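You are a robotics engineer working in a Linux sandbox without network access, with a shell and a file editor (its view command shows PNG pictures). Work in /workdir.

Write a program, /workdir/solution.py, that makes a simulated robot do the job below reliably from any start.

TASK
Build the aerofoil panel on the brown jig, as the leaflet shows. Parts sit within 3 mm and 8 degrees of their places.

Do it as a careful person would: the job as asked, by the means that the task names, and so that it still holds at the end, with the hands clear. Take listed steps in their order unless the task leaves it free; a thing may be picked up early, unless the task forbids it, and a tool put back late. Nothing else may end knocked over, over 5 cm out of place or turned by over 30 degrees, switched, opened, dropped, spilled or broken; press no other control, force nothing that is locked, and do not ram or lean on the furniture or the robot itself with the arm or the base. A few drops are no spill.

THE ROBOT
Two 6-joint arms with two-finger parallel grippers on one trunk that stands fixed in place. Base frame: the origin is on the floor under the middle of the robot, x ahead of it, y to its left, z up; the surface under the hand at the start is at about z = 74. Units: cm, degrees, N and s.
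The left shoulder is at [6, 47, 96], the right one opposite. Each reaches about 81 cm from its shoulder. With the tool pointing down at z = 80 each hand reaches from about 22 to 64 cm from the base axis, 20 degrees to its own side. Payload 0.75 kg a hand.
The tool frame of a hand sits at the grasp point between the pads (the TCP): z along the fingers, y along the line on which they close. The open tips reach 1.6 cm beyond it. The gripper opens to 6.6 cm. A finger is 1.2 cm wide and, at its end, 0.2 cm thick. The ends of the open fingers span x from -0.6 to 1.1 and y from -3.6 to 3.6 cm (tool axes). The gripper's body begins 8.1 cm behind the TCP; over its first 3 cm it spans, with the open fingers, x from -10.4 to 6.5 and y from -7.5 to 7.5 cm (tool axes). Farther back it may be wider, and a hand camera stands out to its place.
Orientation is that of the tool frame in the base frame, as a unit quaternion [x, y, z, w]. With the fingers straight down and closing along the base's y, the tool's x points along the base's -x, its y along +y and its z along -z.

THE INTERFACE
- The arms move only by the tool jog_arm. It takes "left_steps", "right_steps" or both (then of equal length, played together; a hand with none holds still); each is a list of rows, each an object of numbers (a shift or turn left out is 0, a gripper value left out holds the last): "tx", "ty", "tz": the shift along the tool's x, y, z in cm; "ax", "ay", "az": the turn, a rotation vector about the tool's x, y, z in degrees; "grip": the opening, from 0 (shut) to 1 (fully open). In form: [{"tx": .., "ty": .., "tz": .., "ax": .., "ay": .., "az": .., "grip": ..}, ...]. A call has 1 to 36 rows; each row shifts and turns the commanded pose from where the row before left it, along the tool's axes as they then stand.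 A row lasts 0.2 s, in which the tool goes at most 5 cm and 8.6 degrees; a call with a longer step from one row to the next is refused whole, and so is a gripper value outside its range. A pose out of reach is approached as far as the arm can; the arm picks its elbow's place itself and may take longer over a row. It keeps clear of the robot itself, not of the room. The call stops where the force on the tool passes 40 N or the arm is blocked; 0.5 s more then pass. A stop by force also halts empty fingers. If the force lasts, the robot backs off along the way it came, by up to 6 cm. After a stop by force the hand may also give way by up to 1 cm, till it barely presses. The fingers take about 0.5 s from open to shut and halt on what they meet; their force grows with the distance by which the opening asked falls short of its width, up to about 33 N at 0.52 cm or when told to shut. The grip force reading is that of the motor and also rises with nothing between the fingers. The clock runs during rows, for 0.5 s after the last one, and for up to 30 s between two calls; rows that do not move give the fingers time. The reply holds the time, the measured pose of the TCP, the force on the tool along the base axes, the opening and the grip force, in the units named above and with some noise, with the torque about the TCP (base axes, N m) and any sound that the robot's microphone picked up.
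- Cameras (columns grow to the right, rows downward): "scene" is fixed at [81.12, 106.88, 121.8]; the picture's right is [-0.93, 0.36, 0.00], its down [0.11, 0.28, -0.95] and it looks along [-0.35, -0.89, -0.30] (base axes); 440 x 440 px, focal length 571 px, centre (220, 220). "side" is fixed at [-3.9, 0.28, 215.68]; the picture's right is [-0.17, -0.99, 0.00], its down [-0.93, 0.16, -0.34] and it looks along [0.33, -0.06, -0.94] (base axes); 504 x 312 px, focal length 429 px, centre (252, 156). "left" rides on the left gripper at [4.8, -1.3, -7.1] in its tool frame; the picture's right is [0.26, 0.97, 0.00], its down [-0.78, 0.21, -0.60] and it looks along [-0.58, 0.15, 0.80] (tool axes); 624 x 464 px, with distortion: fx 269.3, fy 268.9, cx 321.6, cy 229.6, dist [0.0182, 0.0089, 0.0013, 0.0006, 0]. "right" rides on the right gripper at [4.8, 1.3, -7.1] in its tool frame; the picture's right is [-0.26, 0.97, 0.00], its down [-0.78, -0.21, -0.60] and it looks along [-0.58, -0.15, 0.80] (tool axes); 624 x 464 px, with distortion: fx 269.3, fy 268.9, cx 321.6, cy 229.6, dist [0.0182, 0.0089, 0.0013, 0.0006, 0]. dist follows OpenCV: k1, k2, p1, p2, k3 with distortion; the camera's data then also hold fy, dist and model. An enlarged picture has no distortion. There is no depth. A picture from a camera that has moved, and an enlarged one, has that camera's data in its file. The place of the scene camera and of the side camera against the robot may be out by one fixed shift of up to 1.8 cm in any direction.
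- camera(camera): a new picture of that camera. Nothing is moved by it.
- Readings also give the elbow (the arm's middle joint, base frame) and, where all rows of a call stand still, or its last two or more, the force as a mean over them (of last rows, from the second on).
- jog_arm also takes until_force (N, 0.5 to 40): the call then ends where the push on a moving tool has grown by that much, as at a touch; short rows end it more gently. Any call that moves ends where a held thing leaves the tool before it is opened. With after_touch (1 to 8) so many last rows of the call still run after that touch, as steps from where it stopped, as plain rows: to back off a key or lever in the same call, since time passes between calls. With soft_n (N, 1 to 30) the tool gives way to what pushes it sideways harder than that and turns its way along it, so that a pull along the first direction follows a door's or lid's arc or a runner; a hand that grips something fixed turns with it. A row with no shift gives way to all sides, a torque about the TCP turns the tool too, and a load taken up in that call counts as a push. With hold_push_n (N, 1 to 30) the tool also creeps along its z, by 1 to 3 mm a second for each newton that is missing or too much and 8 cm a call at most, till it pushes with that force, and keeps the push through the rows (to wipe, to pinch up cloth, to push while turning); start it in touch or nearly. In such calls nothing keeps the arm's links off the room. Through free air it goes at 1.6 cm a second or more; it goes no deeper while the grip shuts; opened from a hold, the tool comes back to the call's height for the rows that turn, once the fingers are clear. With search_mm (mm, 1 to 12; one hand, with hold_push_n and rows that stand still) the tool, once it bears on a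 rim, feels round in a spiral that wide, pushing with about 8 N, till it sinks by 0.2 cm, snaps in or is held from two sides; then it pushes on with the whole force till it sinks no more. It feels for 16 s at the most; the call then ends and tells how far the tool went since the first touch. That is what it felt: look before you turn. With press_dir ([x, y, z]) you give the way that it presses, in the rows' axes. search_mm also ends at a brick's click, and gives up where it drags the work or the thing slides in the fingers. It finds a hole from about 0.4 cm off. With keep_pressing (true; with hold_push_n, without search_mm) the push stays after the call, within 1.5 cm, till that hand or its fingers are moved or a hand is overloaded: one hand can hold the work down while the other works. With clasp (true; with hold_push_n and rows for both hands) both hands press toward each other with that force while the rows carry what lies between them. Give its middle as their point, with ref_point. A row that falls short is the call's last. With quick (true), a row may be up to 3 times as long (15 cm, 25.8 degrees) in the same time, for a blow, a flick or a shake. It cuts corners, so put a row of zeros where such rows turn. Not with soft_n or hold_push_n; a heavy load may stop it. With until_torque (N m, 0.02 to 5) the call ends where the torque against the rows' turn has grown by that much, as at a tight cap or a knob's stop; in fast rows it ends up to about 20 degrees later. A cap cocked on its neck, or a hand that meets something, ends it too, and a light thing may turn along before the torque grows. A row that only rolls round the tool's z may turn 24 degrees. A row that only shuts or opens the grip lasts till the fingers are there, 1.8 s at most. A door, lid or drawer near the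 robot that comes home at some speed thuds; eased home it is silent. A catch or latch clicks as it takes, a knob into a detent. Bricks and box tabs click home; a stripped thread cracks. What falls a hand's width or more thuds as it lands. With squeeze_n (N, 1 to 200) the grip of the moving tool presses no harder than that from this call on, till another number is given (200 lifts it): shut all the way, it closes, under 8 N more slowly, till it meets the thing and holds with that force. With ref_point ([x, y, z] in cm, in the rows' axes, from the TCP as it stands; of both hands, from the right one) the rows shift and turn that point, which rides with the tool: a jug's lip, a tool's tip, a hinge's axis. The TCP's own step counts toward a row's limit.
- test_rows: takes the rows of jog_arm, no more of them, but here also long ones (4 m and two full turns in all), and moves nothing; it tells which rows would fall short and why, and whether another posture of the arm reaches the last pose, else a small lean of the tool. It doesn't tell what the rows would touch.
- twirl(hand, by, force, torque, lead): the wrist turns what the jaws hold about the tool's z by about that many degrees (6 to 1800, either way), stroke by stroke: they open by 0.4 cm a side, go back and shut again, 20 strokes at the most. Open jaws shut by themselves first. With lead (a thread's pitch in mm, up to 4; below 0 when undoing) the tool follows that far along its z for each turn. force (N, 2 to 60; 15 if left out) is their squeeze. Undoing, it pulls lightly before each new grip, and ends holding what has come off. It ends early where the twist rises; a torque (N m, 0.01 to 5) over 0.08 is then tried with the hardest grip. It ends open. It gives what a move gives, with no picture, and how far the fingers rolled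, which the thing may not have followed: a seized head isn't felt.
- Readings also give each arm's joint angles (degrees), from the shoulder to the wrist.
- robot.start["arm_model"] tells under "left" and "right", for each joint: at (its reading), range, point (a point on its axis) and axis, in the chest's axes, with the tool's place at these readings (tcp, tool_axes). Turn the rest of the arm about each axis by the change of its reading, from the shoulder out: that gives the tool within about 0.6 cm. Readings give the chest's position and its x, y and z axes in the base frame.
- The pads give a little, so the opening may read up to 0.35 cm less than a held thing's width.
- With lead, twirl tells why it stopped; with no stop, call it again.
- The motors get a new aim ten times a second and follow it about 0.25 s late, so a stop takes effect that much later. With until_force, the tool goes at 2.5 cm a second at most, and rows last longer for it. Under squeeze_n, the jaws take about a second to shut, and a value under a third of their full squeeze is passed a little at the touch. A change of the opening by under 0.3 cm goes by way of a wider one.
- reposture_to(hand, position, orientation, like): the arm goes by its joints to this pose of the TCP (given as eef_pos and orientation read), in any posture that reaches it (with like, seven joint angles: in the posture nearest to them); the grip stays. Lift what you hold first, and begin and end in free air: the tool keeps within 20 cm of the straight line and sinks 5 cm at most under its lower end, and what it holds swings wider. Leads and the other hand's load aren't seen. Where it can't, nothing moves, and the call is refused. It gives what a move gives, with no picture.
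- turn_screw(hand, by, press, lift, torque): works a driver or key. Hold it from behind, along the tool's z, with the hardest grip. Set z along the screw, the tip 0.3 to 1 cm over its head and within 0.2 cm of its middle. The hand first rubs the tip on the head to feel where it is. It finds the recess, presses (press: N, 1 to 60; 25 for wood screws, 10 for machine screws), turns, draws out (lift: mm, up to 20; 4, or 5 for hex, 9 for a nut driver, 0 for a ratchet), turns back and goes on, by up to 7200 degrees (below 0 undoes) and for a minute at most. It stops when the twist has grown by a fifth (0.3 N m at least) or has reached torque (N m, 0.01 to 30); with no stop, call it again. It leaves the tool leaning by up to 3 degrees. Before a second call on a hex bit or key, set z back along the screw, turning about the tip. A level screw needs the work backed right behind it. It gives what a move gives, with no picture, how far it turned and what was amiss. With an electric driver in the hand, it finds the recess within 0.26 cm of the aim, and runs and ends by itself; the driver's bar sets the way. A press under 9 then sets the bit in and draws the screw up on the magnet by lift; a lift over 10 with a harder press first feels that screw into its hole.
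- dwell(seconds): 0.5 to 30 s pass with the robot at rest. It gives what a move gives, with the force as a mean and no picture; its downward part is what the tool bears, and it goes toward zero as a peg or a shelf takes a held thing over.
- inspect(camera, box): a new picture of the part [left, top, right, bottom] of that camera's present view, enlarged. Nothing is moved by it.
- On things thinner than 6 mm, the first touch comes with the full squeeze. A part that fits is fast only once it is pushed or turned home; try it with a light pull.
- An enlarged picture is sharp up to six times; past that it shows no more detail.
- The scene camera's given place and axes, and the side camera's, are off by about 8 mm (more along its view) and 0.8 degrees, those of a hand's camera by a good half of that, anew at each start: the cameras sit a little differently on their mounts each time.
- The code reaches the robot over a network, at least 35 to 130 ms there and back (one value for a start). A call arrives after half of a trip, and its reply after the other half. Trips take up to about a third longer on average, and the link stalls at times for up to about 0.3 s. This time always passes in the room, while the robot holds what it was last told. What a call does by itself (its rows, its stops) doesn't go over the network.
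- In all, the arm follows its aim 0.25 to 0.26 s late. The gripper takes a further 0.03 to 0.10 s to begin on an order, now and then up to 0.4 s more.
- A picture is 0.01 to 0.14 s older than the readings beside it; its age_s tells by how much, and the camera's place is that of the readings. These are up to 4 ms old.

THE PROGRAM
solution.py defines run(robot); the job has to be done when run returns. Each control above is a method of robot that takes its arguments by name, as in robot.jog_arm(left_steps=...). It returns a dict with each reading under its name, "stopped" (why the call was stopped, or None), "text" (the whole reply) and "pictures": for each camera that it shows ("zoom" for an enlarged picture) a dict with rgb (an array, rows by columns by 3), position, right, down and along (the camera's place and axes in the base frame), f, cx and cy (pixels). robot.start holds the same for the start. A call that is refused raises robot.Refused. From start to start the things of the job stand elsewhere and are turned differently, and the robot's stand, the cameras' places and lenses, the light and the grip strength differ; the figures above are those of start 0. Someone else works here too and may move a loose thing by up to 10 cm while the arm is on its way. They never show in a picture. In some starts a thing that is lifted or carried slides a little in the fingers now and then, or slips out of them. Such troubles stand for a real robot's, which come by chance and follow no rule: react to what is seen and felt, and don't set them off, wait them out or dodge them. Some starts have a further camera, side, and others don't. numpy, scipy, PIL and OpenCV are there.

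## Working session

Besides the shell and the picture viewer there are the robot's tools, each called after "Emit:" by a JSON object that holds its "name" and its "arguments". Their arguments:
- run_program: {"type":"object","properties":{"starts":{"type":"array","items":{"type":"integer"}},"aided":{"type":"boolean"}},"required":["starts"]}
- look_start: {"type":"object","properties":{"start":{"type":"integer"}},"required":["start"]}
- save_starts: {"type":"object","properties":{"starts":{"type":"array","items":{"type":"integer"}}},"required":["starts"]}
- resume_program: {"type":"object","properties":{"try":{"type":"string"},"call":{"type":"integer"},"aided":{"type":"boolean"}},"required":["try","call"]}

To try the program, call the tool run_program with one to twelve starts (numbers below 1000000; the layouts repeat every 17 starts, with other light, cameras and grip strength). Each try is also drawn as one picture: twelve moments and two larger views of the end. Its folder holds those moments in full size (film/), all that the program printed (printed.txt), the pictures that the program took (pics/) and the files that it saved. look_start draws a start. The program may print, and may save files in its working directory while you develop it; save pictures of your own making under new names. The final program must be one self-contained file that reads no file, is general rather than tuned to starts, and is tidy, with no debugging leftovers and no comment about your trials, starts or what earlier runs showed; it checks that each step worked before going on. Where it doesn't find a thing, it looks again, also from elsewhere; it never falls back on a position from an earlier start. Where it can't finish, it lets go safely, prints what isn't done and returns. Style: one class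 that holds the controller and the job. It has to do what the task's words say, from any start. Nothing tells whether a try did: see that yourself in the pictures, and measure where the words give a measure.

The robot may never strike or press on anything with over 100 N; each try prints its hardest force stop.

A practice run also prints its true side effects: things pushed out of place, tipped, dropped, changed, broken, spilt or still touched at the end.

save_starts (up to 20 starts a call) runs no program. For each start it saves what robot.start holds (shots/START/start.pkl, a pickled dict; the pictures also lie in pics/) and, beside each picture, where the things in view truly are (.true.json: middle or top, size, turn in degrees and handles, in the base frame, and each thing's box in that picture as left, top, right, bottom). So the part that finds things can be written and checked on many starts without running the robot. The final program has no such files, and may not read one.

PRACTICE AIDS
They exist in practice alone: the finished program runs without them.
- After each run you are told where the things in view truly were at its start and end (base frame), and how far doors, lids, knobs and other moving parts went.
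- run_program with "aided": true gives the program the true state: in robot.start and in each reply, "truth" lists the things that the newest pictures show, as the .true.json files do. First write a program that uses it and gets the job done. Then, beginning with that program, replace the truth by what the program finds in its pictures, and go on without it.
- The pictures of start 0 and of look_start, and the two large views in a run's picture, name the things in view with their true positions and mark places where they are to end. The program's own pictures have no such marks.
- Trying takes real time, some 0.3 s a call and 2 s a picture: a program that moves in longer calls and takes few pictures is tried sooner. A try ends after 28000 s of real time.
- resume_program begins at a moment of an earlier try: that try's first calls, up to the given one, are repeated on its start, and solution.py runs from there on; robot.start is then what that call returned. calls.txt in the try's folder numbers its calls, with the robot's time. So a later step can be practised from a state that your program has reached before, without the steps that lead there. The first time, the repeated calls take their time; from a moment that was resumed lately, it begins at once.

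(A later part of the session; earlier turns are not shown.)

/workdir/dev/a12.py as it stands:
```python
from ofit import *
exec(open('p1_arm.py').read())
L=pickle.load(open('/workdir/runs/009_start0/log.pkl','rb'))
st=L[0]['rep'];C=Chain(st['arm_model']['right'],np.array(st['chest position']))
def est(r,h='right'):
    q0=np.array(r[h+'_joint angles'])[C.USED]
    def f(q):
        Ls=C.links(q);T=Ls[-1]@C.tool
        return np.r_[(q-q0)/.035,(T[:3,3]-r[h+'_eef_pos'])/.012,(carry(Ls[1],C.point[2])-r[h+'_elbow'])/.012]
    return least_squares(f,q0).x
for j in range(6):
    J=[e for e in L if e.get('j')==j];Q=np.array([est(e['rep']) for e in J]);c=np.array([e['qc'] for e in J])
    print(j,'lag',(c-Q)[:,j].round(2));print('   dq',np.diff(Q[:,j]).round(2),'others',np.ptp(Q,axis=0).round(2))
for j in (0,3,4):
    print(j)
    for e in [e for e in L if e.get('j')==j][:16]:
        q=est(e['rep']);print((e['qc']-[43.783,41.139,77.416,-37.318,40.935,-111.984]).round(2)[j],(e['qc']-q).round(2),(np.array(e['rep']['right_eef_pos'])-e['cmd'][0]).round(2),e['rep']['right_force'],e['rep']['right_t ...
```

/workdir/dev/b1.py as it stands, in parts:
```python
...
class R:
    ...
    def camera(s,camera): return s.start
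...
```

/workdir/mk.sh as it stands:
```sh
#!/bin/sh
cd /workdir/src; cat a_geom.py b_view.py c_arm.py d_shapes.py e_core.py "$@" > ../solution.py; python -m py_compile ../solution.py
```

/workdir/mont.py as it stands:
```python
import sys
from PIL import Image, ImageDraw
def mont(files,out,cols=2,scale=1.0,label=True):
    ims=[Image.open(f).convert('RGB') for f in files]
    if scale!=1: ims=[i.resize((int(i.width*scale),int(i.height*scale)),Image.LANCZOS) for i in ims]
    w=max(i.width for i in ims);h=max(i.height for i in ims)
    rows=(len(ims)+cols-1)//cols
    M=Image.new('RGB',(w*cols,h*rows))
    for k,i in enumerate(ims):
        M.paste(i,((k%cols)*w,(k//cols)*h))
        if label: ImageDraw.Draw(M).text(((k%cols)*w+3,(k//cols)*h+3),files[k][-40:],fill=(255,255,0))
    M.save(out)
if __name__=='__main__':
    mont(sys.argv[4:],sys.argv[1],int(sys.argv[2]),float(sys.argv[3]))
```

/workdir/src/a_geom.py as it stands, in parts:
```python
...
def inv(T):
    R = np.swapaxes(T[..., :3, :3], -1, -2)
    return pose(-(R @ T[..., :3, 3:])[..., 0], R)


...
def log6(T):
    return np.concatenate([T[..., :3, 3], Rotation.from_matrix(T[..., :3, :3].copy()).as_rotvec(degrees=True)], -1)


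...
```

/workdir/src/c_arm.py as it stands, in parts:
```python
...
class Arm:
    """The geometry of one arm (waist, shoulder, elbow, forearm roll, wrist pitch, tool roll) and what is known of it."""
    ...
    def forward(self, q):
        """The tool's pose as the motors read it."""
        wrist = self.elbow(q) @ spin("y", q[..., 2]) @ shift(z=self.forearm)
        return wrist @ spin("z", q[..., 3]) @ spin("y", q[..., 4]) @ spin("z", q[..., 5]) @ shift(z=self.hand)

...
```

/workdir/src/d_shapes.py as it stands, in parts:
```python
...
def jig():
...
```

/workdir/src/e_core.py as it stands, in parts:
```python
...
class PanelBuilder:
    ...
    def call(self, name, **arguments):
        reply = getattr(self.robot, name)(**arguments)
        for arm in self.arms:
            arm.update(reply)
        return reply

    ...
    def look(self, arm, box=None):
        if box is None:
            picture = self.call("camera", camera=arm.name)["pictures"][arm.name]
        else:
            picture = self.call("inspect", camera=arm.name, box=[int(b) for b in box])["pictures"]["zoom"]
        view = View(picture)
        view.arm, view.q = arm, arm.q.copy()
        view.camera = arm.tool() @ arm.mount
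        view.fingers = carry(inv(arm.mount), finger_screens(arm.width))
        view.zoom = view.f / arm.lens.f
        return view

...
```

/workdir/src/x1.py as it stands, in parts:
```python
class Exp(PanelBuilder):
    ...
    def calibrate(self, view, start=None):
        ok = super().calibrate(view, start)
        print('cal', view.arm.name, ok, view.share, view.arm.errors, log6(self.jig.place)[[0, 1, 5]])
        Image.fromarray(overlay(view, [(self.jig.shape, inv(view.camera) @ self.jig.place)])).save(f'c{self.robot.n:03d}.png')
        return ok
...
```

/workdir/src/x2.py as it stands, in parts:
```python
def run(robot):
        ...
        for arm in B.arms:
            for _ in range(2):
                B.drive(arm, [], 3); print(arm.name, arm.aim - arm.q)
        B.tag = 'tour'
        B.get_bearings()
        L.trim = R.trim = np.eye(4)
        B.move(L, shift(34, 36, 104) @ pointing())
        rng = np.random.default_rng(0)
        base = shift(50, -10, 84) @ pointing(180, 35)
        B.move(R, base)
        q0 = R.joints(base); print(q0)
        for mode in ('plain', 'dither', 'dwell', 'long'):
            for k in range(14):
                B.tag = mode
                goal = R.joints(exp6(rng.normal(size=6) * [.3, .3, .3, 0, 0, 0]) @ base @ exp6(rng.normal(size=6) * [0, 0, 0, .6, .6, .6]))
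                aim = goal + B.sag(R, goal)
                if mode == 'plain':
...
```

Emit:
{"name": "run_program", "arguments": {"starts": [0]}}

```text
start 0: the program ran to its end; ended at 6 s after 5 calls; force stops 0; side effects: none; picture: runs/010_start0/film.png
truly, at the start (base frame, cm): plywood rib middle [48.0, 34.1, 76.3], turned -90.0 degrees; plywood rib middle [48.0, 31.5, 76.3], turned -90.0 degrees; end rib middle [48.0, 28.9, 76.3], turned -90.0 degrees; plywood rib middle [48.0, 26.3, 76.3], turned -90.0 degrees; plywood rib middle [48.0, 23.7, 76.3], turned -90.0 degrees; plywood rib middle [48.0, 21.1, 76.3], turned -90.0 degrees; end rib middle [48.0, 18.5, 76.3], turned -90.0 degrees; plywood rib middle [48.0, 15.9, 76.3], turned -90.0 degrees; spruce spar middle [26.0, -8.5, 74.4], turned -88.0 degrees; spruce spar middle [35.1, -8.0, 75.6], turned -90.0 degrees; carbon tube middle [32.2, -8.0, 75.6], turned -90.0 degrees; foam nose block middle [58.3, -56.4, 75.3], turned -106.0 degrees; foam nose block middle [71.0, -41.4, 75.3], turned 154.0 degrees; foam nose block middle [33.4, -57.6, 75.3], turned 123.0 degrees; foam nose block middle [57.2, -36.3, 75.3], turned 99.0 degrees; foam nose block middle [42.7, -57.1, 75.3], turned 92.0 degrees
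truly, at the end (base frame, cm): plywood rib middle [48.0, 34.1, 76.3], turned -90.0 degrees; plywood rib middle [48.0, 31.5, 76.3], turned -90.0 degrees; end rib middle [48.0, 28.9, 76.3], turned -90.0 degrees; plywood rib middle [48.0, 26.3, 76.3], turned -90.0 degrees; plywood rib middle [48.0, 23.7, 76.3], turned -90.0 degrees; plywood rib middle [48.0, 21.1, 76.3], turned -90.0 degrees; end rib middle [48.0, 18.5, 76.3], turned -90.0 degrees; plywood rib middle [48.0, 15.9, 76.3], turned -90.0 degrees; spruce spar middle [26.0, -8.5, 74.4], turned -88.0 degrees; spruce spar middle [35.1, -8.0, 75.6], turned -90.0 degrees; carbon tube middle [32.2, -8.0, 75.6], turned -90.0 degrees; foam nose block middle [58.3, -56.4, 75.3], turned -106.0 degrees; foam nose block middle [71.0, -41.4, 75.3], turned 154.0 degrees; foam nose block middle [33.4, -57.6, 75.3], turned 123.0 degrees; foam nose block middle [57.2, -36.3, 75.3], turned 99.0 degrees; foam nose block middle [42.7, -57.1, 75.3], turned 92.0 degrees
right [ 0.01  0.01 -0.    0.01 -0.01  0.01]
right [ 0.01  0.01  0.    0.   -0.01  0.  ]
left [-0.    0.    0.02  0.04 -0.02  0.  ]
left [ 0.   -0.    0.02  0.05 -0.01  0.01]
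Traceback (most recent call last):
  File "solution.py", line 738, in run
    B.get_bearings()
    ~~~~~~~~~~~~~~^^
  File "solution.py", line 646, in get_bearings
    guesses = [self.find_jig(self.look(arm))[0] for arm in self.arms]
                             ~~~~~~~~~^^^^^
  File "solution.py", line 541, in look
    picture = self.call("camera", camera=arm.name)["pictures"][arm.name]
              ~~~~~~~~~^^^^^^^^^^^^^^^^^^^^^^^^^^^
  File "solution.py", line 495, in call
    arm.update(reply)
    ~~~~~~~~~~^^^^^^^
  File "solution.py", line 402, in update
    q = read["joint angles"][self.USED] * self.signs + np.r_[np.zeros((1, 6)), np.eye(6) * 0.1]
        ~~~~^^^^^^^^^^^^^^^^
KeyError: 'joint angles'
```

```bash
cd /workdir/src; python - <<'E'
s=open('e_core.py').read()
s=s.replace('''self.call("camera", camera=arm.name)''','''self.robot.camera(camera=arm.name)''').replace('''self.call("inspect", camera=arm.name,''','''self.robot.inspect(camera=arm.name,''')
s=s.replace('''        view.arm, view.q = arm, arm.q.copy()
''','''        view.arm, view.q, view.given = arm, arm.q.copy(), view.camera
''')
open('e_core.py','w').write(s)
s=open('x1.py').read()
s=s.replace("log6(self.jig.place)[[0, 1, 5]])","log6(self.jig.place)[[0, 1, 5]], log6(inv(view.arm.forward(view.q)) @ view.given)[:3])")
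open('x1.py','w').write(s)
E
../mk.sh y_debug.py x1.py x2.py
```

```text
(no output)
```

Emit:
{"name": "run_program", "arguments": {"starts": [0]}}

```text
start 0: the program ran to its end; ended at 76 s after 45 calls; force stops 0; side effects: none; picture: runs/011_start0/film.png
truly, at the start (base frame, cm): plywood rib middle [48.0, 34.1, 76.3], turned -90.0 degrees; plywood rib middle [48.0, 31.5, 76.3], turned -90.0 degrees; end rib middle [48.0, 28.9, 76.3], turned -90.0 degrees; plywood rib middle [48.0, 26.3, 76.3], turned -90.0 degrees; plywood rib middle [48.0, 23.7, 76.3], turned -90.0 degrees; plywood rib middle [48.0, 21.1, 76.3], turned -90.0 degrees; end rib middle [48.0, 18.5, 76.3], turned -90.0 degrees; plywood rib middle [48.0, 15.9, 76.3], turned -90.0 degrees; spruce spar middle [26.0, -8.5, 74.4], turned -88.0 degrees; spruce spar middle [35.1, -8.0, 75.6], turned -90.0 degrees; carbon tube middle [32.2, -8.0, 75.6], turned -90.0 degrees; foam nose block middle [58.3, -56.4, 75.3], turned -106.0 degrees; foam nose block middle [71.0, -41.4, 75.3], turned 154.0 degrees; foam nose block middle [33.4, -57.6, 75.3], turned 123.0 degrees; foam nose block middle [57.2, -36.3, 75.3], turned 99.0 degrees; foam nose block middle [42.7, -57.1, 75.3], turned 92.0 degrees
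truly, at the end (base frame, cm): plywood rib middle [48.0, 34.1, 76.3], turned -90.0 degrees; plywood rib middle [48.0, 31.5, 76.3], turned -90.0 degrees; end rib middle [48.0, 28.9, 76.3], turned -90.0 degrees; plywood rib middle [48.0, 26.3, 76.3], turned -90.0 degrees; plywood rib middle [48.0, 23.7, 76.3], turned -90.0 degrees; plywood rib middle [48.0, 21.1, 76.3], turned -90.0 degrees; end rib middle [48.0, 18.5, 76.3], turned -90.0 degrees; plywood rib middle [48.0, 15.9, 76.3], turned -90.0 degrees; spruce spar middle [26.0, -8.5, 74.4], turned -88.0 degrees; spruce spar middle [35.1, -8.0, 75.6], turned -90.0 degrees; carbon tube middle [32.2, -8.0, 75.6], turned -90.0 degrees; foam nose block middle [58.3, -56.4, 75.3], turned -106.0 degrees; foam nose block middle [71.0, -41.4, 75.3], turned 154.0 degrees; foam nose block middle [33.4, -57.6, 75.3], turned 123.0 degrees; foam nose block middle [57.2, -36.3, 75.3], turned 99.0 degrees; foam nose block middle [42.7, -57.1, 75.3], turned 92.0 degrees
0.19  0.38 -0.92 -2.24  1.56  0.1  -0.02  0.05 -0.11  0.1   0.07  0.01  0.    0.12] [49.39 -7.5   0.69] [ 4.82  1.29 -7.03]
cal left True (np.float64(0.9315245478036176), 721, array([ 0.15, -0.  , -0.2 ,  0.48,  0.85, -2.73])) [ 0.49  0.13 -0.19 -1.05 -0.58 -1.59  0.   -0.    0.    0.04  0.01 -0.06 -0.   -0.   -0.  ] [49.79 -7.95  0.11] [ 4.84 -1.4  -7.05]
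cal left True (np.float64(0.886736214605067), 595, array([-0.01,  0.02, -0.05, -0.  , -0.01,  0.06])) [ 0.44 -0.21  0.37 -0.93 -0.81 -1.71  0.   -0.01  0.    0.07  0.07 -0.07 -0.   -0.   -0.  ] [49.74 -7.89  0.19] [ 4.83 -1.41 -7.09]
cal left True (np.float64(0.8824786324786325), 413, array([ 0.  ,  0.03, -0.  , -0.03, -0.02,  0.05])) [ 0.41 -0.27  0.46 -0.87 -0.86 -1.74  0.01  0.    0.    0.08  0.12 -0.07 -0.   -0.   -0.  ] [49.72 -7.87  0.21] [ 4.81 -1.39 -7.1 ]
cal left True (np.float64(0.8958990536277602), 568, array([-0.02,  0.01,  0.01, -0.01,  0.08,  0.03])) [ 0.46 -0.17  0.26 -0.9  -0.73 -1.65 -0.   -0.01  0.01  0.08  0.1  -0.07 -0.   -0.02 -0.  ] [49.76 -7.89  0.16] [ 4.81 -1.37 -7.12]
cal left True (np.float64(0.8434343434343434), 668, array([ 0.05, -0.01,  0.02,  0.  ,  0.08,  0.09])) [ 0.48 -0.11  0.14 -0.82 -0.77 -1.63  0.06  0.    0.01  0.06  0.22 -0.07 -0.   -0.02 -0.  ] [49.76 -7.89  0.15] [ 4.72 -1.42 -7.08]
cal left True (np.float64(0.8596938775510204), 674, array([ 0.05, -0.  , -0.05, -0.05, -0.1 , -0.06])) [ 0.51 -0.07  0.09 -0.86 -0.7  -1.62  0.09 -0.01 -0.02  0.08  0.15 -0.07 -0.   -0.01 -0.01] [49.74 -7.87  0.18] [ 4.72 -1.28 -7.06]
cal left True (np.float64(0.8351063829787234), 785, array([-0.01,  0.  , -0.02,  0.04,  0.09,  0.01])) [ 0.51 -0.08  0.09 -0.85 -0.72 -1.62  0.09 -0.01 -0.01  0.06  0.19 -0.06 -0.   -0.01 -0.01] [49.75 -7.88  0.18] [ 4.72 -1.22 -7.1 ]
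cal left True (np.float64(0.9184782608695652), 676, array([-0.  , -0.02,  0.  ,  0.08,  0.01, -0.01])) [ 0.51 -0.07  0.03 -0.84 -0.68 -1.62  0.09 -0.02  0.    0.07  0.2  -0.06 -0.   -0.01 -0.01] [49.75 -7.89  0.17] [ 4.82 -1.15 -7.1 ]
cal left True (np.float64(0.9305135951661632), 616, array([-0.01,  0.01,  0.  ,  0.07,  0.07, -0.04])) [ 0.49 -0.02 -0.06 -0.84 -0.64 -1.64  0.09 -0.02  0.01  0.07  0.21 -0.07 -0.   -0.   -0.02] [49.75 -7.9   0.17] [ 4.84 -1.17 -7.12]
Traceback (most recent call last):
  File "solution.py", line 743, in run
    B.move(R, base)
    ~~~~~~^^^^^^^^^
  File "solution.py", line 531, in move
    raise Failed(f"out of reach {q}")
<run_path>.Failed: out of reach [33.22   nan   nan   nan   nan   nan]
```

```bash
cd /workdir/src; head -c 3200 ../runs/011_start0/printed.txt | cut -c1-250; sed -i 's/base = shift(50, -10, 84) @ pointing(180, 35)/base = shift(54, -8, 84) @ leaning(180, 35, 0)/' x2.py; sed -i "s/^        print('cal'/        if 0: print('cal'/" x1.py; ../mk.sh y_debug.py x1.py x2.py; cd ..; python mont.py tmp/m.png 3 1 $(ls runs/011_start0/c0*.png | sed -n '1p;4p;6p;9p;15p;18p')
```

```text
right [ 0.01  0.01 -0.    0.01 -0.01  0.01]
right [ 0.01  0.01  0.    0.   -0.01  0.  ]
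left [-0.    0.    0.02  0.04 -0.02  0.  ]
left [ 0.   -0.    0.02  0.05 -0.01  0.01]
cal right True (np.float64(0.9034229828850856), 739, array([-1.  ,  0.13, -0.09, -1.28,  1.36,  0.95])) [-0.06  0.25 -0.52 -0.37 -1.71 -0.03  0.   -0.    0.01 -0.05 -0.06 -0.   -0.   -0.   -0.01] [50.04 -7.84  1.42] [ 4.77  1.24 -7.02]
cal right True (np.float64(0.8435940099833611), 507, array([ 0.17,  0.01,  0.  , -0.24, -0.07, -0.2 ])) [ 0.39 -0.08  0.03 -0.72 -1.96  1.03  0.01 -0.01  0.01 -0.07 -0.01  0.04 -0.   -0.   -0.01] [49.77 -7.82  0.69] [ 4.78  1.24 -7.03]
cal right True (np.float64(0.8398950131233596), 320, array([ 0.04, -0.02, -0.03, -0.08,  0.01, -0.09])) [ 0.33 -0.26  0.3  -0.85 -2.07  1.18  0.01 -0.01  0.03 -0.12  0.04  0.05  0.    0.   -0.01] [49.82 -7.96  0.44] [ 4.75  1.24 -7.03]
cal right True (np.float64(0.8723021582733813), 485, array([ 0.02,  0.02, -0.  ,  0.22,  0.11, -0.01])) [ 0.15 -0.37  0.44 -0.95 -2.34  1.19  0.04 -0.02  0.06 -0.06  0.33  0.05  0.   -0.   -0.02] [49.96 -8.11  0.27] [ 4.81  1.25 -7.  ]
cal right True (np.float64(0.8697604790419161), 581, array([-0.02, -0.05, -0.03,  0.02,  0.1 ,  0.05])) [ 0.26 -0.28  0.36 -0.92 -2.26  1.19  0.04  0.04  0.04 -0.11  0.24  0.05  0.    0.    0.  ] [49.88 -7.95  0.37] [ 4.8   1.22 -7.04]
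cal right True (np.float64(0.8948751642575559), 681, array([-0.03,  0.02,  0.03,  0.06,  0.15,  0.13])) [ 0.47 -0.21  0.3  -0.95 -2.17  1.29  0.05  0.02  0.02 -0.17  0.18  0.05  0.    0.    0.02] [49.74 -7.83  0.47] [ 4.86  1.25 -7.05]
cal right True (np.float64(0.8951351351351351), 828, array([-0.08, -0.02, -0.01, -0.15,  0.07,  0.01])) [ 0.58 -0.19  0.31 -0.93 -2.16  1.37  0.08  0.01  0.04 -0.16  0.13  0.06  0.    0.    0.06] [49.65 -7.77  0.5 ] [ 4.88  1.3  -7.03]
cal right True (np.float64(0.8761651131824234), 658, array([-0.04, -0.04, -0.04, -0.2 , -0.19, -0.1 ])) [ 0.69 -0.21  0.4  -0.92 -2.25  1.5   0.1  -0.01  0.06 -0.12  0.11  0.06  0.01  0.    0.12] [49.58 -7.72  0.46] [ 4.81  1.33 -7.  ]
cal right True (np.float64(0.9141689373297003), 671, array([-0.06,  0.02, -0.02, -0.09, -0.15,  0.08])) [ 0.98 -0.19  0.38 -0.92 -2.24  1.56  0.1  -0.02  0.05 -0.11  0.1   0.07  0.01  0.    0.12] [49.39 -7.5   0.69] [ 4.82  1.29 -7.03]
cal left True (np.float64(0.9315245478036176), 721, array([ 0.15, -0.  , -0.2 ,  0.48,  0.85, -2.73])) [ 0.49  0.13 -0.19 -1.05 -0.58 -1.59  0.   -0.    0.    0.04  0.01 -0.06 -0.   -0.   -0.  ] [49.79 -7.95  0.11] [ 4.84 -1.4  -7.05]
cal left True (np.float64(0.886736214605067), 595, array([-0.01,  0.02, -0.05, -0.  , -0.01,  0.06])) [ 0.44 -0.21  0.37 -0.93 -0.81 -1.71  0.   -0.01  0.    0.07  0.07 -0.07 -0.   -0.   -0.  ] [49.74 -7.89  0.19] [ 4.83 -1.41 -7.09]
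cal left True (np.float64(0.8824786324786325), 413, array([ 0.  ,  0.03, -0.  , -0.03, -0.02,  0.05])) [ 0.41 -0.27  0.46 -0.87 -0.86 -1.74  0.01  0.    0.    0.08  0.12 -0.07 -0.   -0.   -0.  ] [49.72 -7.87  0.21] [ 4.81 -1.39 -7.1 ]
cal left True (np.float64(0.8958990536277602), 568, array([-0.02,  0.01,  0.01, -0.01,  0.08,  0.03])) [ 0.46 -0.17  0.26 -0.9  -0.73 -1.65 -0.   -0.01  0.01  0.08  0.1  -0.07 -0.   -0.02 -0.  ] [49
```

Emit:
{"name": "run_program", "arguments": {"starts": [0]}}

```text
start 0: the program ran to its end; ended at 254 s after 116 calls; force stops 0; side effects: none; picture: runs/012_start0/film.png
truly, at the start (base frame, cm): plywood rib middle [48.0, 34.1, 76.3], turned -90.0 degrees; plywood rib middle [48.0, 31.5, 76.3], turned -90.0 degrees; end rib middle [48.0, 28.9, 76.3], turned -90.0 degrees; plywood rib middle [48.0, 26.3, 76.3], turned -90.0 degrees; plywood rib middle [48.0, 23.7, 76.3], turned -90.0 degrees; plywood rib middle [48.0, 21.1, 76.3], turned -90.0 degrees; end rib middle [48.0, 18.5, 76.3], turned -90.0 degrees; plywood rib middle [48.0, 15.9, 76.3], turned -90.0 degrees; spruce spar middle [26.0, -8.5, 74.4], turned -88.0 degrees; spruce spar middle [35.1, -8.0, 75.6], turned -90.0 degrees; carbon tube middle [32.2, -8.0, 75.6], turned -90.0 degrees; foam nose block middle [58.3, -56.4, 75.3], turned -106.0 degrees; foam nose block middle [71.0, -41.4, 75.3], turned 154.0 degrees; foam nose block middle [33.4, -57.6, 75.3], turned 123.0 degrees; foam nose block middle [57.2, -36.3, 75.3], turned 99.0 degrees; foam nose block middle [42.7, -57.1, 75.3], turned 92.0 degrees
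truly, at the end (base frame, cm): plywood rib middle [48.0, 34.1, 76.3], turned -90.0 degrees; plywood rib middle [48.0, 31.5, 76.3], turned -90.0 degrees; end rib middle [48.0, 28.9, 76.3], turned -90.0 degrees; plywood rib middle [48.0, 26.3, 76.3], turned -90.0 degrees; plywood rib middle [48.0, 23.7, 76.3], turned -90.0 degrees; plywood rib middle [48.0, 21.1, 76.3], turned -90.0 degrees; end rib middle [48.0, 18.5, 76.3], turned -90.0 degrees; plywood rib middle [48.0, 15.9, 76.3], turned -90.0 degrees; spruce spar middle [26.0, -8.5, 74.4], turned -88.0 degrees; spruce spar middle [35.1, -8.0, 75.6], turned -90.0 degrees; carbon tube middle [32.2, -8.0, 75.6], turned -90.0 degrees; foam nose block middle [58.3, -56.4, 75.3], turned -106.0 degrees; foam nose block middle [71.0, -41.4, 75.3], turned 154.0 degrees; foam nose block middle [33.4, -57.6, 75.3], turned 123.0 degrees; foam nose block middle [57.2, -36.3, 75.3], turned 99.0 degrees; foam nose block middle [42.7, -57.1, 75.3], turned 92.0 degrees
right [ 0.01  0.01 -0.    0.01 -0.01  0.01]
right [ 0.01  0.01  0.    0.   -0.01  0.  ]
left [-0.    0.    0.02  0.04 -0.02  0.  ]
left [ 0.   -0.    0.02  0.05 -0.01  0.01]
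[  46.46   46.71   66.88  -34.21   48.66 -114.51]
```

View /workdir/tmp/m.png

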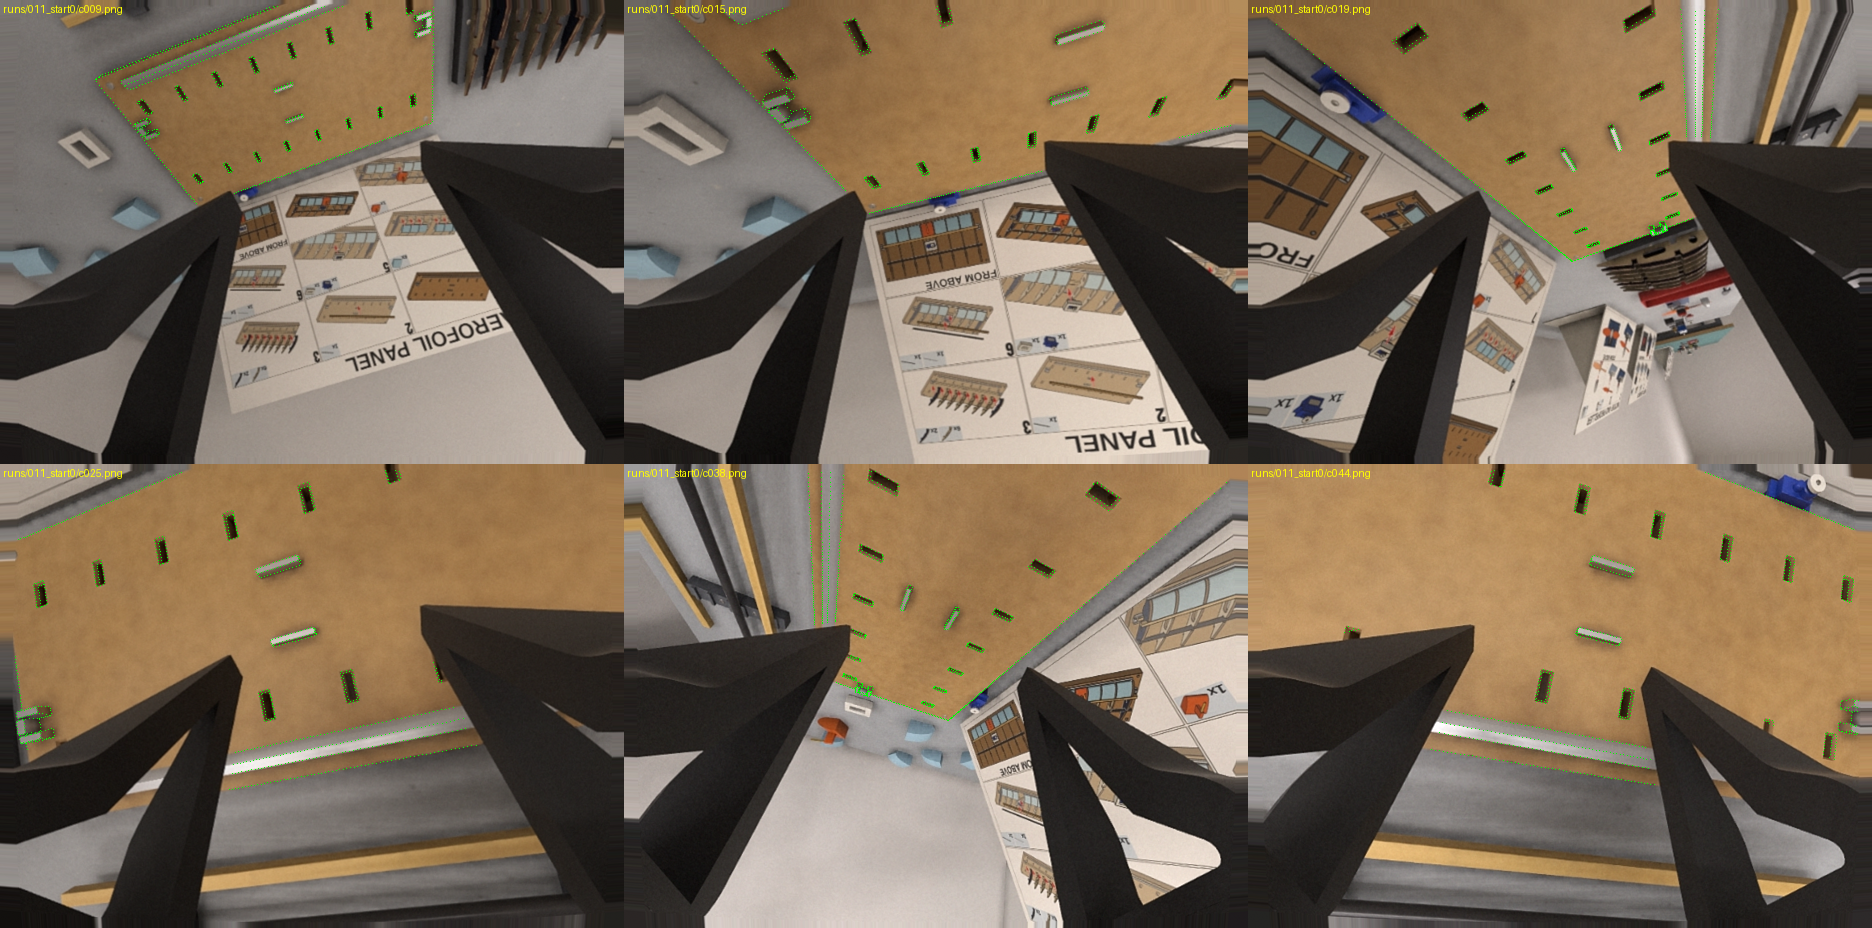

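```bash
cd /workdir/dev; cat > lib.py <<'E'
import pickle,time,sys
exec(''.join(open(f'/workdir/src/{n}.py').read() for n in('a_geom','b_view','c_arm','d_shapes','e_core','y_debug')))
E
cat > b2.py <<'E'
from lib import *
log,shots=pickle.load(open('../runs/012_start0/log.pkl','rb'))
for e in log:
    if e['tag']=='tour': print(e['arm'][0],e['q'].round(0),np.sign(e['aim']-e['a0']).astype(int),(e['aim']-e['q']).round(2),e['force'])
for tag in('plain','dither','dwell','dwell2','long'):
    E=[e for e in log if e['tag']==tag];L=np.array([e['aim']-e['q'] for e in E]);print(tag,L.mean(0),L.std(0))
    if tag in('plain','dither'):
        for e in E[:9]: print('   ',(e['aim']-e['a0']).round(2),(e['q']-e['q0']).round(2),(e['aim']-e['q']).round(2))
print(np.array([e['q']-e['q0'] for e in log if e['tag']=='dwell2']))
E
python b2.py
```

```text
l [-21. -11. 106.  -1.  84. -21.] [ 1 -1  1  1 -1  1] [-0.33 -0.24 -0.41  0.83  0.48 -0.55] [ 6.2 -3.5  3. ]
r [47. 32. 45. -1. 93. 47.] [ 1  1 -1 -1  1  1] [ 0.31  0.01  0.1   0.07 -0.4   0.47] [-11.3 -11.8  -6.3]
r [38. 41. 49.  0. 92. 38.] [-1  1  1  1 -1 -1] [-0.01  0.01  0.64 -0.02 -0.27 -0.19] [1.  2.9 3. ]
r [31. 40. 67.  1. 76. 31.] [-1 -1  1  1 -1 -1] [-0.09 -1.91  1.69 -0.05 -1.09 -0.22] [12.9  8.4 -1.9]
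r [ 45.  25.  96. -25.  47.  61.] [ 1 -1  1 -1 -1  1] [ 0.36 -0.96  0.62 -0.38 -0.44  0.38] [ 7.5  6.1 -3.2]
r [35. 41. 59.  1. 81. -6.] [-1  1 -1  1  1 -1] [-0.27  0.05  0.13 -0.1  -0.4  -0.23] [-13.4  -7.9  -0.1]
r [ 26.  34.  80.  28.  60. -68.] [-1 -1  1  1 -1 -1] [-0.32 -1.35  0.81 -0.02 -0.4  -0.28] [12.3  6.3 -2.1]
r [ 38.  26.  91.   1.  44. -92.] [ 1 -1  1 -1 -1 -1] [ 0.34 -1.09  0.36 -0.08 -0.16 -0.22] [ 8.6  7.  -2.9]
r [ 50.  26. 106. -49.  37. -92.] [ 1 -1  1 -1 -1  1] [ 0.24 -0.95  0.46  0.01 -0.33 -0.18] [ 3.3  2.8 -3.7]
r [ 55.  36.  95. -57.  41. -81.] [ 1  1 -1 -1  1  1] [ 0.61 -0.07  0.41 -0.41 -0.22  0.73] [-4.4 -7.8  3. ]
r [ 21. -11. 105.   1.  87.  19.] [-1 -1  1  1  1  1] [ 0.11 -0.26 -0.01 -0.29  0.33  0.89] [6.3 2.8 1.1]
l [-52.  36.  39.   0.  89. -51.] [-1  1 -1  1  1 -1] [-0.28  0.49 -0.58  0.26 -0.15 -0.51] [-11.6  14.7  -7.3]
l [-49.  44.  45.   1.  75. -47.] [ 1  1  1  1 -1  1] [ 0.27  0.18  0.57  0.37 -0.35  0.26] [-2.   0.1  2.8]
l [-44.  50.  47.   0.  72. -42.] [ 1  1  1 -1 -1  1] [-0.02  0.47 -0.15  0.54  0.07 -0.03] [-3.1  4.   1.9]
l [-57.  50.  51.  23.  67. -61.] [-1 -1  1  1 -1 -1] [-0.14 -1.32  0.36  0.53 -0.07 -0.65] [ 11.7 -17.7  -1.1]
l [-48.  50.  47.   0.  69.  -5.] [ 1  1 -1 -1  1  1] [ 0.32 -1.15  0.12  0.42 -0.25 -0.03] [-3.4  4.  -3.9]
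l [-42.  55.  39. -19.  71.  45.] [ 1  1 -1 -1  1  1] [ 0.44 -0.37  0.72 -0.09 -0.76  0.44] [-16.6  12.6  -0.1]
l [-50.  50.  49.   1.  62.  82.] [-1 -1  1  1 -1  1] [-0.19 -1.69  0.96  0.17 -0.76  0.09] [ 5.9 -6.9 -3.1]
l [-62.  48.  67.  39.  55. 101.] [-1 -1  1  1 -1  1] [-0.31 -1.53  0.63  0.41 -0.14 -0.13] [  8.  -13.4  -4.8]
l [-65.  63.  42.  42.  62. 101.] [-1  1 -1  1  1  1] [-0.38  0.01  0.05  0.37  0.02 -0.29] [-4.3  9.7  1.3]
l [-22. -11. 106.   0.  85. -19.] [ 1 -1  1 -1  1 -1] [-0.45 -0.25 -0.24  0.66  0.65 -1.18] [ 6.  -4.2  2.3]
r [  46.   46.   67.  -34.   49. -115.] [ 1  1 -1 -1 -1 -1] [ 0.4  -0.    0.33 -0.44 -0.62  0.42] [ -9.5 -11.3   1.7]
plain [ 0.12 -0.66  0.43 -0.2  -0.34  0.26] [0.31 0.56 0.54 0.27 0.35 0.46]
    [ 0.05  0.31 -1.16  0.49  1.57 -0.62] [ 0.04  0.46 -1.5   0.47  1.82 -0.56] [ 0.41 -0.15  0.68 -0.42 -0.87  0.36]
    [ 0.15 -1.36  3.82 -0.51 -3.39  1.67] [ 0.13 -0.04  3.68 -0.68 -3.64  1.29] [ 0.43 -1.47  0.82 -0.25 -0.62  0.74]
    [-0.45  1.48 -2.98  0.04  1.25 -1.01] [ 0.03  0.03 -1.81 -0.    0.55 -0.19] [-0.04 -0.02 -0.35 -0.2   0.07 -0.08]
    [ 0.62 -1.06  1.41 -1.63  0.24  2.75] [ 0.01 -0.02  0.06 -1.29  0.62  1.74] [ 0.56 -1.06  1.   -0.54 -0.3   0.93]
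    [-0.77  1.87 -4.03  3.73  1.44 -5.66] [-0.    0.42 -2.3   3.2   0.8  -4.55] [-0.21  0.39 -0.72 -0.01  0.34 -0.18]
    [ 0.59 -1.73  2.8  -2.59  0.7   3.49] [ 0.02 -0.06  2.06 -2.85  0.88  3.39] [ 0.37 -1.28  0.02  0.25  0.16 -0.08]
    [-0.51  0.4  -0.93  1.24 -0.59 -2.55] [ 0.01 -0.   -0.96  1.5  -0.35 -2.62] [-0.16 -0.88  0.05 -0.01 -0.08 -0.01]
    [ 0.91 -0.12  1.16 -1.32 -0.47  3.36] [ 0.18 -0.06  0.46 -0.65 -0.06  2.22] [ 0.57 -0.93  0.75 -0.68 -0.49  1.13]
    [-0.65  0.88 -0.75  0.68  0.07 -1.19] [ 0.01  0.02 -0.14  0.29 -0.04 -0.2 ] [-0.09 -0.07  0.13 -0.3  -0.38  0.15]
dither [-0.01 -0.84  0.59 -0.12 -0.44  0.33] [0.16 0.33 0.28 0.17 0.2  0.18]
    [-0.52  0.4  -2.68  3.24  1.54 -2.82] [-0.53  0.24 -2.32  2.87  1.21 -2.6 ] [-0.24 -0.72  0.4   0.07 -0.07  0.04]
    [ 0.23 -1.11  2.43 -1.25 -0.17  0.93] [-0.01 -0.6   2.52 -1.26  0.02  0.77] [ 0.   -1.23  0.3   0.08 -0.26  0.2 ]
    [-0.02  1.25 -1.78 -0.02  0.41  1.  ] [ 0.12  0.59 -2.42  0.1   0.8   0.83] [-0.14 -0.57  0.94 -0.04 -0.64  0.37]
    [-0.02 -1.02  2.05 -1.19 -1.87  1.11] [-0.03 -0.11  1.99 -1.03 -1.92  0.9 ] [-0.13 -1.48  1.01 -0.2  -0.59  0.58]
    [ 0.21 -0.48  1.9  -1.56 -1.75  1.42] [ 0.01 -0.71  2.18 -1.56 -1.85  1.58] [ 0.07 -1.26  0.72 -0.2  -0.49  0.41]
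    [-0.18  0.84 -2.76  3.46  3.76 -3.91] [-0.1   0.04 -2.14  3.3   3.42 -3.75] [-0.02 -0.47  0.11 -0.04 -0.14  0.25]
    [ 0.22  0.25 -0.65 -2.38 -0.25  2.28] [ 0.11  0.22 -0.77 -2.44  0.24  2.54] [ 0.09 -0.43  0.24  0.02 -0.63  0.  ]
    [-0.36 -0.42  0.53  1.25 -0.39 -1.28] [-0.06 -0.03  0.38  1.18 -0.79 -1.39] [-0.21 -0.81  0.38  0.09 -0.23  0.11]
    [ 0.77  0.97 -0.98 -0.59  0.87  1.22] [ 0.36  0.43 -0.91 -0.38  0.86  1.1 ] [ 0.19 -0.28  0.31 -0.11 -0.23  0.24]
dwell [ 0.07 -1.02  0.79 -0.26 -0.62  0.4 ] [0.27 0.65 0.39 0.23 0.22 0.26]
dwell2 [ 0.07 -0.99  0.82 -0.26 -0.63  0.42] [0.24 0.59 0.32 0.22 0.22 0.24]
long [ 0.13 -0.17  1.28 -0.49 -0.91  0.8 ] [0.17 0.17 0.3  0.19 0.22 0.22]
[[ 0.04 -0.02 -0.03 -0.03  0.01  0.01]
 [ 0.05  0.08 -0.05 -0.08  0.01  0.06]
 [ 0.02 -0.05  0.    0.07  0.02 -0.13]
 [-0.05  0.04 -0.11  0.06  0.01 -0.05]
 [-0.03 -0.15  0.14 -0.03 -0.1  -0.02]
 [-0.02 -0.07 -0.12 -0.02  0.02 -0.02]
 [ 0.02 -0.11  0.11  0.01 -0.01  0.  ]
 [ 0.05 -0.06 -0.07  0.   -0.01 -0.04]
 [-0.02  0.01 -0.12  0.01 -0.04 -0.12]
 [-0.03  0.02 -0.08  0.06 -0.01 -0.03]
 [ 0.02 -0.13  0.16  0.01 -0.03  0.01]
 [-0.02  0.08 -0.16 -0.03  0.03  0.03]
 [ 0.04  0.04 -0.14 -0.01  0.09  0.  ]
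 [-0.03 -0.11  0.06  0.03  0.02  0.02]]
```

```bash
cd /workdir/dev; cat > b3.py <<'E'
from lib import *
log,shots=pickle.load(open('../runs/012_start0/log.pkl','rb'))
st=pickle.load(open('../shots/0/start.pkl','rb'));A=Arm('right',st)
def err(a,q):
    Ta,Tq=A.forward(a),A.forward(q);return np.r_[Tq[:3,3]-Ta[:3,3],log6(Tq@inv(Ta))[3:]]
rng=np.random.default_rng(0)
for tag in('plain','dither','dwell','long'):
    E=[e for e in log if e['tag']==tag];C=np.array([err(e['aim'],e['q']) for e in E]);L=np.array([e['aim']-e['q'] for e in E])
    Ls=np.array([rng.permutation(np.tile(l,10)) for l in L.T]).T;Cs=np.array([err(E[0]['aim'],E[0]['aim']-l) for l in Ls])
    print(tag,C.mean(0),C.std(0),'shuffled',Cs.std(0))
    if tag in('long','plain'):
        for e,c in zip(E,C): print('    ',err(e['aim'],e['a0'])*-1,c)
E
python b3.py; python a12.py | head -30
```

```text
plain [ 0.05 -0.13 -0.49 -0.44  0.44 -0.16] [0.22 0.26 0.46 0.38 0.3  0.22] shuffled [0.31 0.35 0.7  0.69 0.61 0.51]
     [ 0.02 -0.03  0.19 -0.59  0.42 -0.43] [ 0.28 -0.35  0.13 -0.2   0.3  -0.71]
     [-0.69 -0.03 -0.57  1.37 -0.08  0.7 ] [ 0.23 -0.46 -1.13 -1.2   0.88 -0.23]
     [ 0.95  0.09  0.15 -0.39 -0.48 -0.27] [-0.18 -0.05 -0.26 -0.04  0.36 -0.07]
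     [-0.46 -0.08  0.46  0.08 -0.81 -1.13] [ 0.42 -0.31 -0.61 -0.45  0.55 -0.17]
     [ 0.7   0.46 -0.14 -0.29  1.75  1.76] [-0.28  0.09 -0.    0.12  0.08  0.22]
     [-0.67 -0.76  0.43 -1.04 -0.81 -1.71] [ 0.13 -0.46 -1.28 -0.9   0.63 -0.25]
     [0.43 0.17 0.02 0.21 0.32 1.45] [-0.23 -0.   -0.91 -0.65  0.61  0.11]
     [-0.66  0.37 -0.37  0.62 -0.47 -1.13] [ 0.31 -0.43 -0.66 -0.7   0.83 -0.15]
     [ 0.42 -0.36 -0.57 -0.38  0.61  0.03] [-0.13  0.02 -0.06 -0.13  0.32 -0.1 ]
     [-0.68  0.28  0.22  1.12 -1.05  0.36] [ 0.23 -0.46 -1.18 -1.01  0.89 -0.27]
     [ 0.85  0.16  0.2  -1.08  1.3  -0.06] [-0.05  0.03 -0.02 -0.13 -0.15 -0.32]
     [-0.1   0.13 -0.03  0.72 -0.92  0.4 ] [ 0.12  0.05 -0.16 -0.41  0.28 -0.17]
     [-0.01 -0.51 -0.56 -1.1   0.24  0.59] [-0.04  0.24 -0.17 -0.16  0.1  -0.23]
     [-0.01  0.08  0.21  0.23 -0.05  0.16] [-0.15  0.24 -0.54 -0.35  0.46  0.14]
dither [-0.01 -0.04 -0.58 -0.61  0.45  0.01] [0.11 0.14 0.3  0.24 0.23 0.2 ] shuffled [0.15 0.19 0.39 0.35 0.34 0.25]
dwell [ 0.04 -0.11 -0.68 -0.7   0.6  -0.16] [0.22 0.2  0.57 0.31 0.38 0.2 ] shuffled [0.25 0.28 0.7  0.6  0.53 0.37]
long [ 0.28  0.09  0.46 -0.   -0.03 -0.12] [0.1  0.17 0.11 0.19 0.14 0.17] shuffled [0.17 0.19 0.25 0.33 0.28 0.3 ]
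     [ 0.34  0.27 -0.34 -0.43 -1.87 -0.15] [ 0.23 -0.15  0.22 -0.34  0.34 -0.14]
     [ 0.21  0.47 -0.51  0.23 -0.34 -0.76] [ 0.4  -0.06  0.44  0.07  0.02 -0.2 ]
     [-0.64 -0.11  0.69 -0.19  1.89  1.36] [ 0.32  0.04  0.57  0.07 -0.12 -0.24]
     [-0.03 -0.37  0.2   0.24 -1.26 -0.74] [ 0.36 -0.01  0.58  0.   -0.03 -0.2 ]
     [ 0.19  0.05 -0.76  0.44  0.38 -1.16] [ 0.25  0.17  0.57  0.38 -0.15 -0.01]
     [-0.18  0.03  0.78 -0.35  0.62 -0.05] [ 0.34  0.12  0.56 -0.02  0.01 -0.07]
     [ 0.   -0.25 -0.39 -0.19  0.04  0.47] [ 0.19  0.29  0.52  0.27 -0.05  0.15]
     [-0.25  0.31 -0.47 -0.47  0.44 -0.05] [ 0.35 -0.25  0.39 -0.2  -0.09 -0.49]
     [-0.01 -0.62  0.38  0.47 -1.18  0.36] [ 0.22  0.2   0.54  0.09 -0.19  0.04]
     [ 0.29  0.21 -0.01  0.57 -0.4  -0.28] [ 0.14  0.24  0.52  0.12 -0.01 -0.04]
     [-0.15 -0.31  0.09  0.13  0.22  0.09] [ 0.11  0.34  0.43 -0.15 -0.19 -0.1 ]
     [ 0.68  0.56  0.36 -1.99  0.41  0.23] [ 0.21  0.29  0.52 -0.01 -0.08  0.04]
     [-0.53  0.4  -0.53  1.41  0.4  -0.39] [ 0.43  0.01  0.38 -0.07  0.19 -0.4 ]
     [-0.15 -0.21  0.87  0.35 -0.32  0.57] [ 0.36 -0.    0.28 -0.26 -0.03 -0.11]
0 lag [ 0.46  0.51  0.5   0.49  0.47  0.47  0.44  0.44  0.41  0.36  0.41 -0.19 -0.12 -0.16 -0.21 -0.22 -0.27 -0.26 -0.32 -0.26 -0.21  0.38]
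   dq [ 0.01  0.07  0.07  0.08  0.06  0.09  0.06  0.08  0.11  0.01 -0.72 -0.14 -0.01 -0.01 -0.06 -0.01 -0.07 -0.   -0.11 -0.12  0.19] others [1.25 0.19 0.47 0.52 0.57 0.5 ]
1 lag [ 0.14  0.18  0.24  0.19  0.27  0.12  0.2   0.26  0.34  0.29  0.04  0.04 -1.5  -1.37 -1.43 -1.42 -1.45 -1.52 -1.59 -1.53 -1.4  -0.38]
   dq [ 0.04  0.02  0.13  0.    0.23  0.    0.01  0.01  0.13  0.33  0.08 -0.51 -0.21 -0.01 -0.09 -0.05 -0.01 -0.01 -0.14 -0.21  0.01] others [0.16 1.25 0.55 0.9  0.81 0.8 ]
2 lag [ 0.67  0.53  0.44  0.43  0.48  0.52  0.48  0.56  0.61  0.59  0.34 -0.5  -0.24 -0.23  0.01  0.19  0.25  0.14  0.05  0.14  0.83]
   dq [ 0.24  0.19  0.11  0.05  0.06  0.15  0.02  0.05  0.12  0.34 -1.24 -0.36 -0.11 -0.33 -0.28 -0.16  0.01 -0.01 -0.19  0.47] others [0.05 0.05 2.68 0.71 0.68 0.6 ]
3 lag [ 0.16  0.27  0.37  0.46 -0.45 -0.34 -0.24 -0.14 -0.04  0.05 -0.14 -0.57 -0.67 -0.77 -0.87 -0.97  0.03 -0.08 -0.18 -0.38 -0.59 -0.44]
   dq [-0.01  0.    0.    1.01 -0.    0.    0.    0.    0.    0.29 -1.29 -0.    0.    0.    0.   -1.1   0.    0.    0.1   0.11  1.  ] others [0.08 0.04 0.17 2.39 0.49 0.6 ]
4 lag [ 0.01 -0.6  -0.5  -0.39 -0.29 -0.19 -0.47 -0.37 -0.27 -0.17 -0.38 -1.   -0.58 -0.7  -0.8  -0.89 -0.98 -0.38 -0.49 -0.58 -0.68 -0.48]
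   dq [ 0.7   0.   -0.01  0.    0.    0.38  0.    0.    0.    0.31 -1.11 -0.52  0.02 -0.   -0.01 -0.   -0.7   0.   -0.   -0.01  0.94] others [0.04 0.03 0.13 0.7  2.33 0.5 ]
5 lag [ 0.5   0.5   0.5   0.6   0.7   0.6   0.6   0.7   0.1   0.2   0.3  -0.52 -0.32 -0.32 -0.32 -0.42 -0.42 -0.02 -0.12 -0.22 -0.32  0.82]
   dq [ 0.1  0.1  0.   0.   0.2  0.1  0.   0.7 -0.   0.  -0.9 -0.3 -0.1 -0.1  0.  -0.1 -0.5 -0.   0.  -0.  -0. ] others [0.02 0.04 0.23 0.4  0.52 2.  ]
0
0.48 [ 0.46 -0.02  0.78 -0.22 -0.68  0.02] [ 0.46 -0.3   0.37] [1.3, -0.9, 2.3] [-0.1, 0.01, -0.12]
0.54 [ 0.51 -0.02  0.69 -0.23 -0.47  0.02] [ 0.48 -0.31  0.33] [2.1, 0.2, 1.1] [-0.06, 0.06, -0.06]
0.6 [ 0.5  -0.03  0.61 -0.24 -0.44  0.02] [ 0.45 -0.31  0.27] [3.6, 2.5, 2.8] [-0.09, 0.07, -0.06]
0.66 [ 0.49 -0.01  0.57 -0.23 -0.45  0.02] [ 0.45 -0.32  0.25] [-2.9, -2.1, 1.2] [-0.05, -0.02, 0.05]
0.72 [ 0.47 -0.01  0.56 -0.25 -0.44  0.02] [ 0.41 -0.3   0.25] [-1.8, -3.0, 2.2] [0.03, -0.04, 0.11]
0.78 [ 0.47 -0.03  0.58 -0.29 -0.49  0.02] [ 0.43 -0.33  0.24] [-0.6, -2.4, 1.5] [-0.02, -0.02, 0.05]
0.84 [ 0.44 -0.03  0.55 -0.32 -0.48  0.02] [ 0.38 -0.3   0.21] [-1.8, -2.4, 2.4] [0.01, -0.05, 0.06]
0.9 [ 0.44 -0.04  0.57 -0.34 -0.44  0.02] [ 0.38 -0.26  0.21] [-1.5, -3.3, 1.7] [0.05, -0.06, 0.11]
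0.96 [ 0.41 -0.09  0.59 -0.32 -0.48  0.02] [ 0.35 -0.27  0.2 ] [-1.5, -2.7, 2.0] [-0.04, -0.03, 0.04]
1.02 [ 0.36 -0.11  0.61 -0.31 -0.52  0.02] [ 0.32 -0.25  0.2 ] [-1.5, -3.4, 1.6] [0.02, -0.02, 0.06]
1.08 [ 0.41 -0.11  0.6  -0.31 -0.52  0.02] [ 0.34 -0.29  0.19] [-2.0, -3.0, 1.2] [0.03, -0.07, 0.11]
-0.24 [-0.19 -0.14  0.4  -0.39 -0.22  0.12] [-0.08  0.23  0.04] [3.0, 3.3, 1.7] [-0.04, 0.07, -0.14]
-0.3 [-0.12 -0.12  0.38 -0.45 -0.18  0.22] [-0.07  0.2   0.05] [1.3, 1.3, 0.0] [-0.02, -0.01, -0.06]
-0.36 [-0.16 -0.14  0.37 -0.45 -0.1   0.32] [-0.1   0.25  0.04] [0.2, 1.2, 1.1] [-0.12, 0.06, -0.16]
-0.42 [-0.21 -0.13  0.35 -0.53 -0.27  0.32] [-0.16  0.25  0.02] [-2.0, -0.8, 0.5] [0.02, -0.09, 0.12]
-0.48 [-0.22 -0.17  0.39 -0.63 -0.38  0.32] [-0.17  0.23 -0.04] [-6.3, -4.2, 1.0] [0.11, -0.12, 0.01]
3
```

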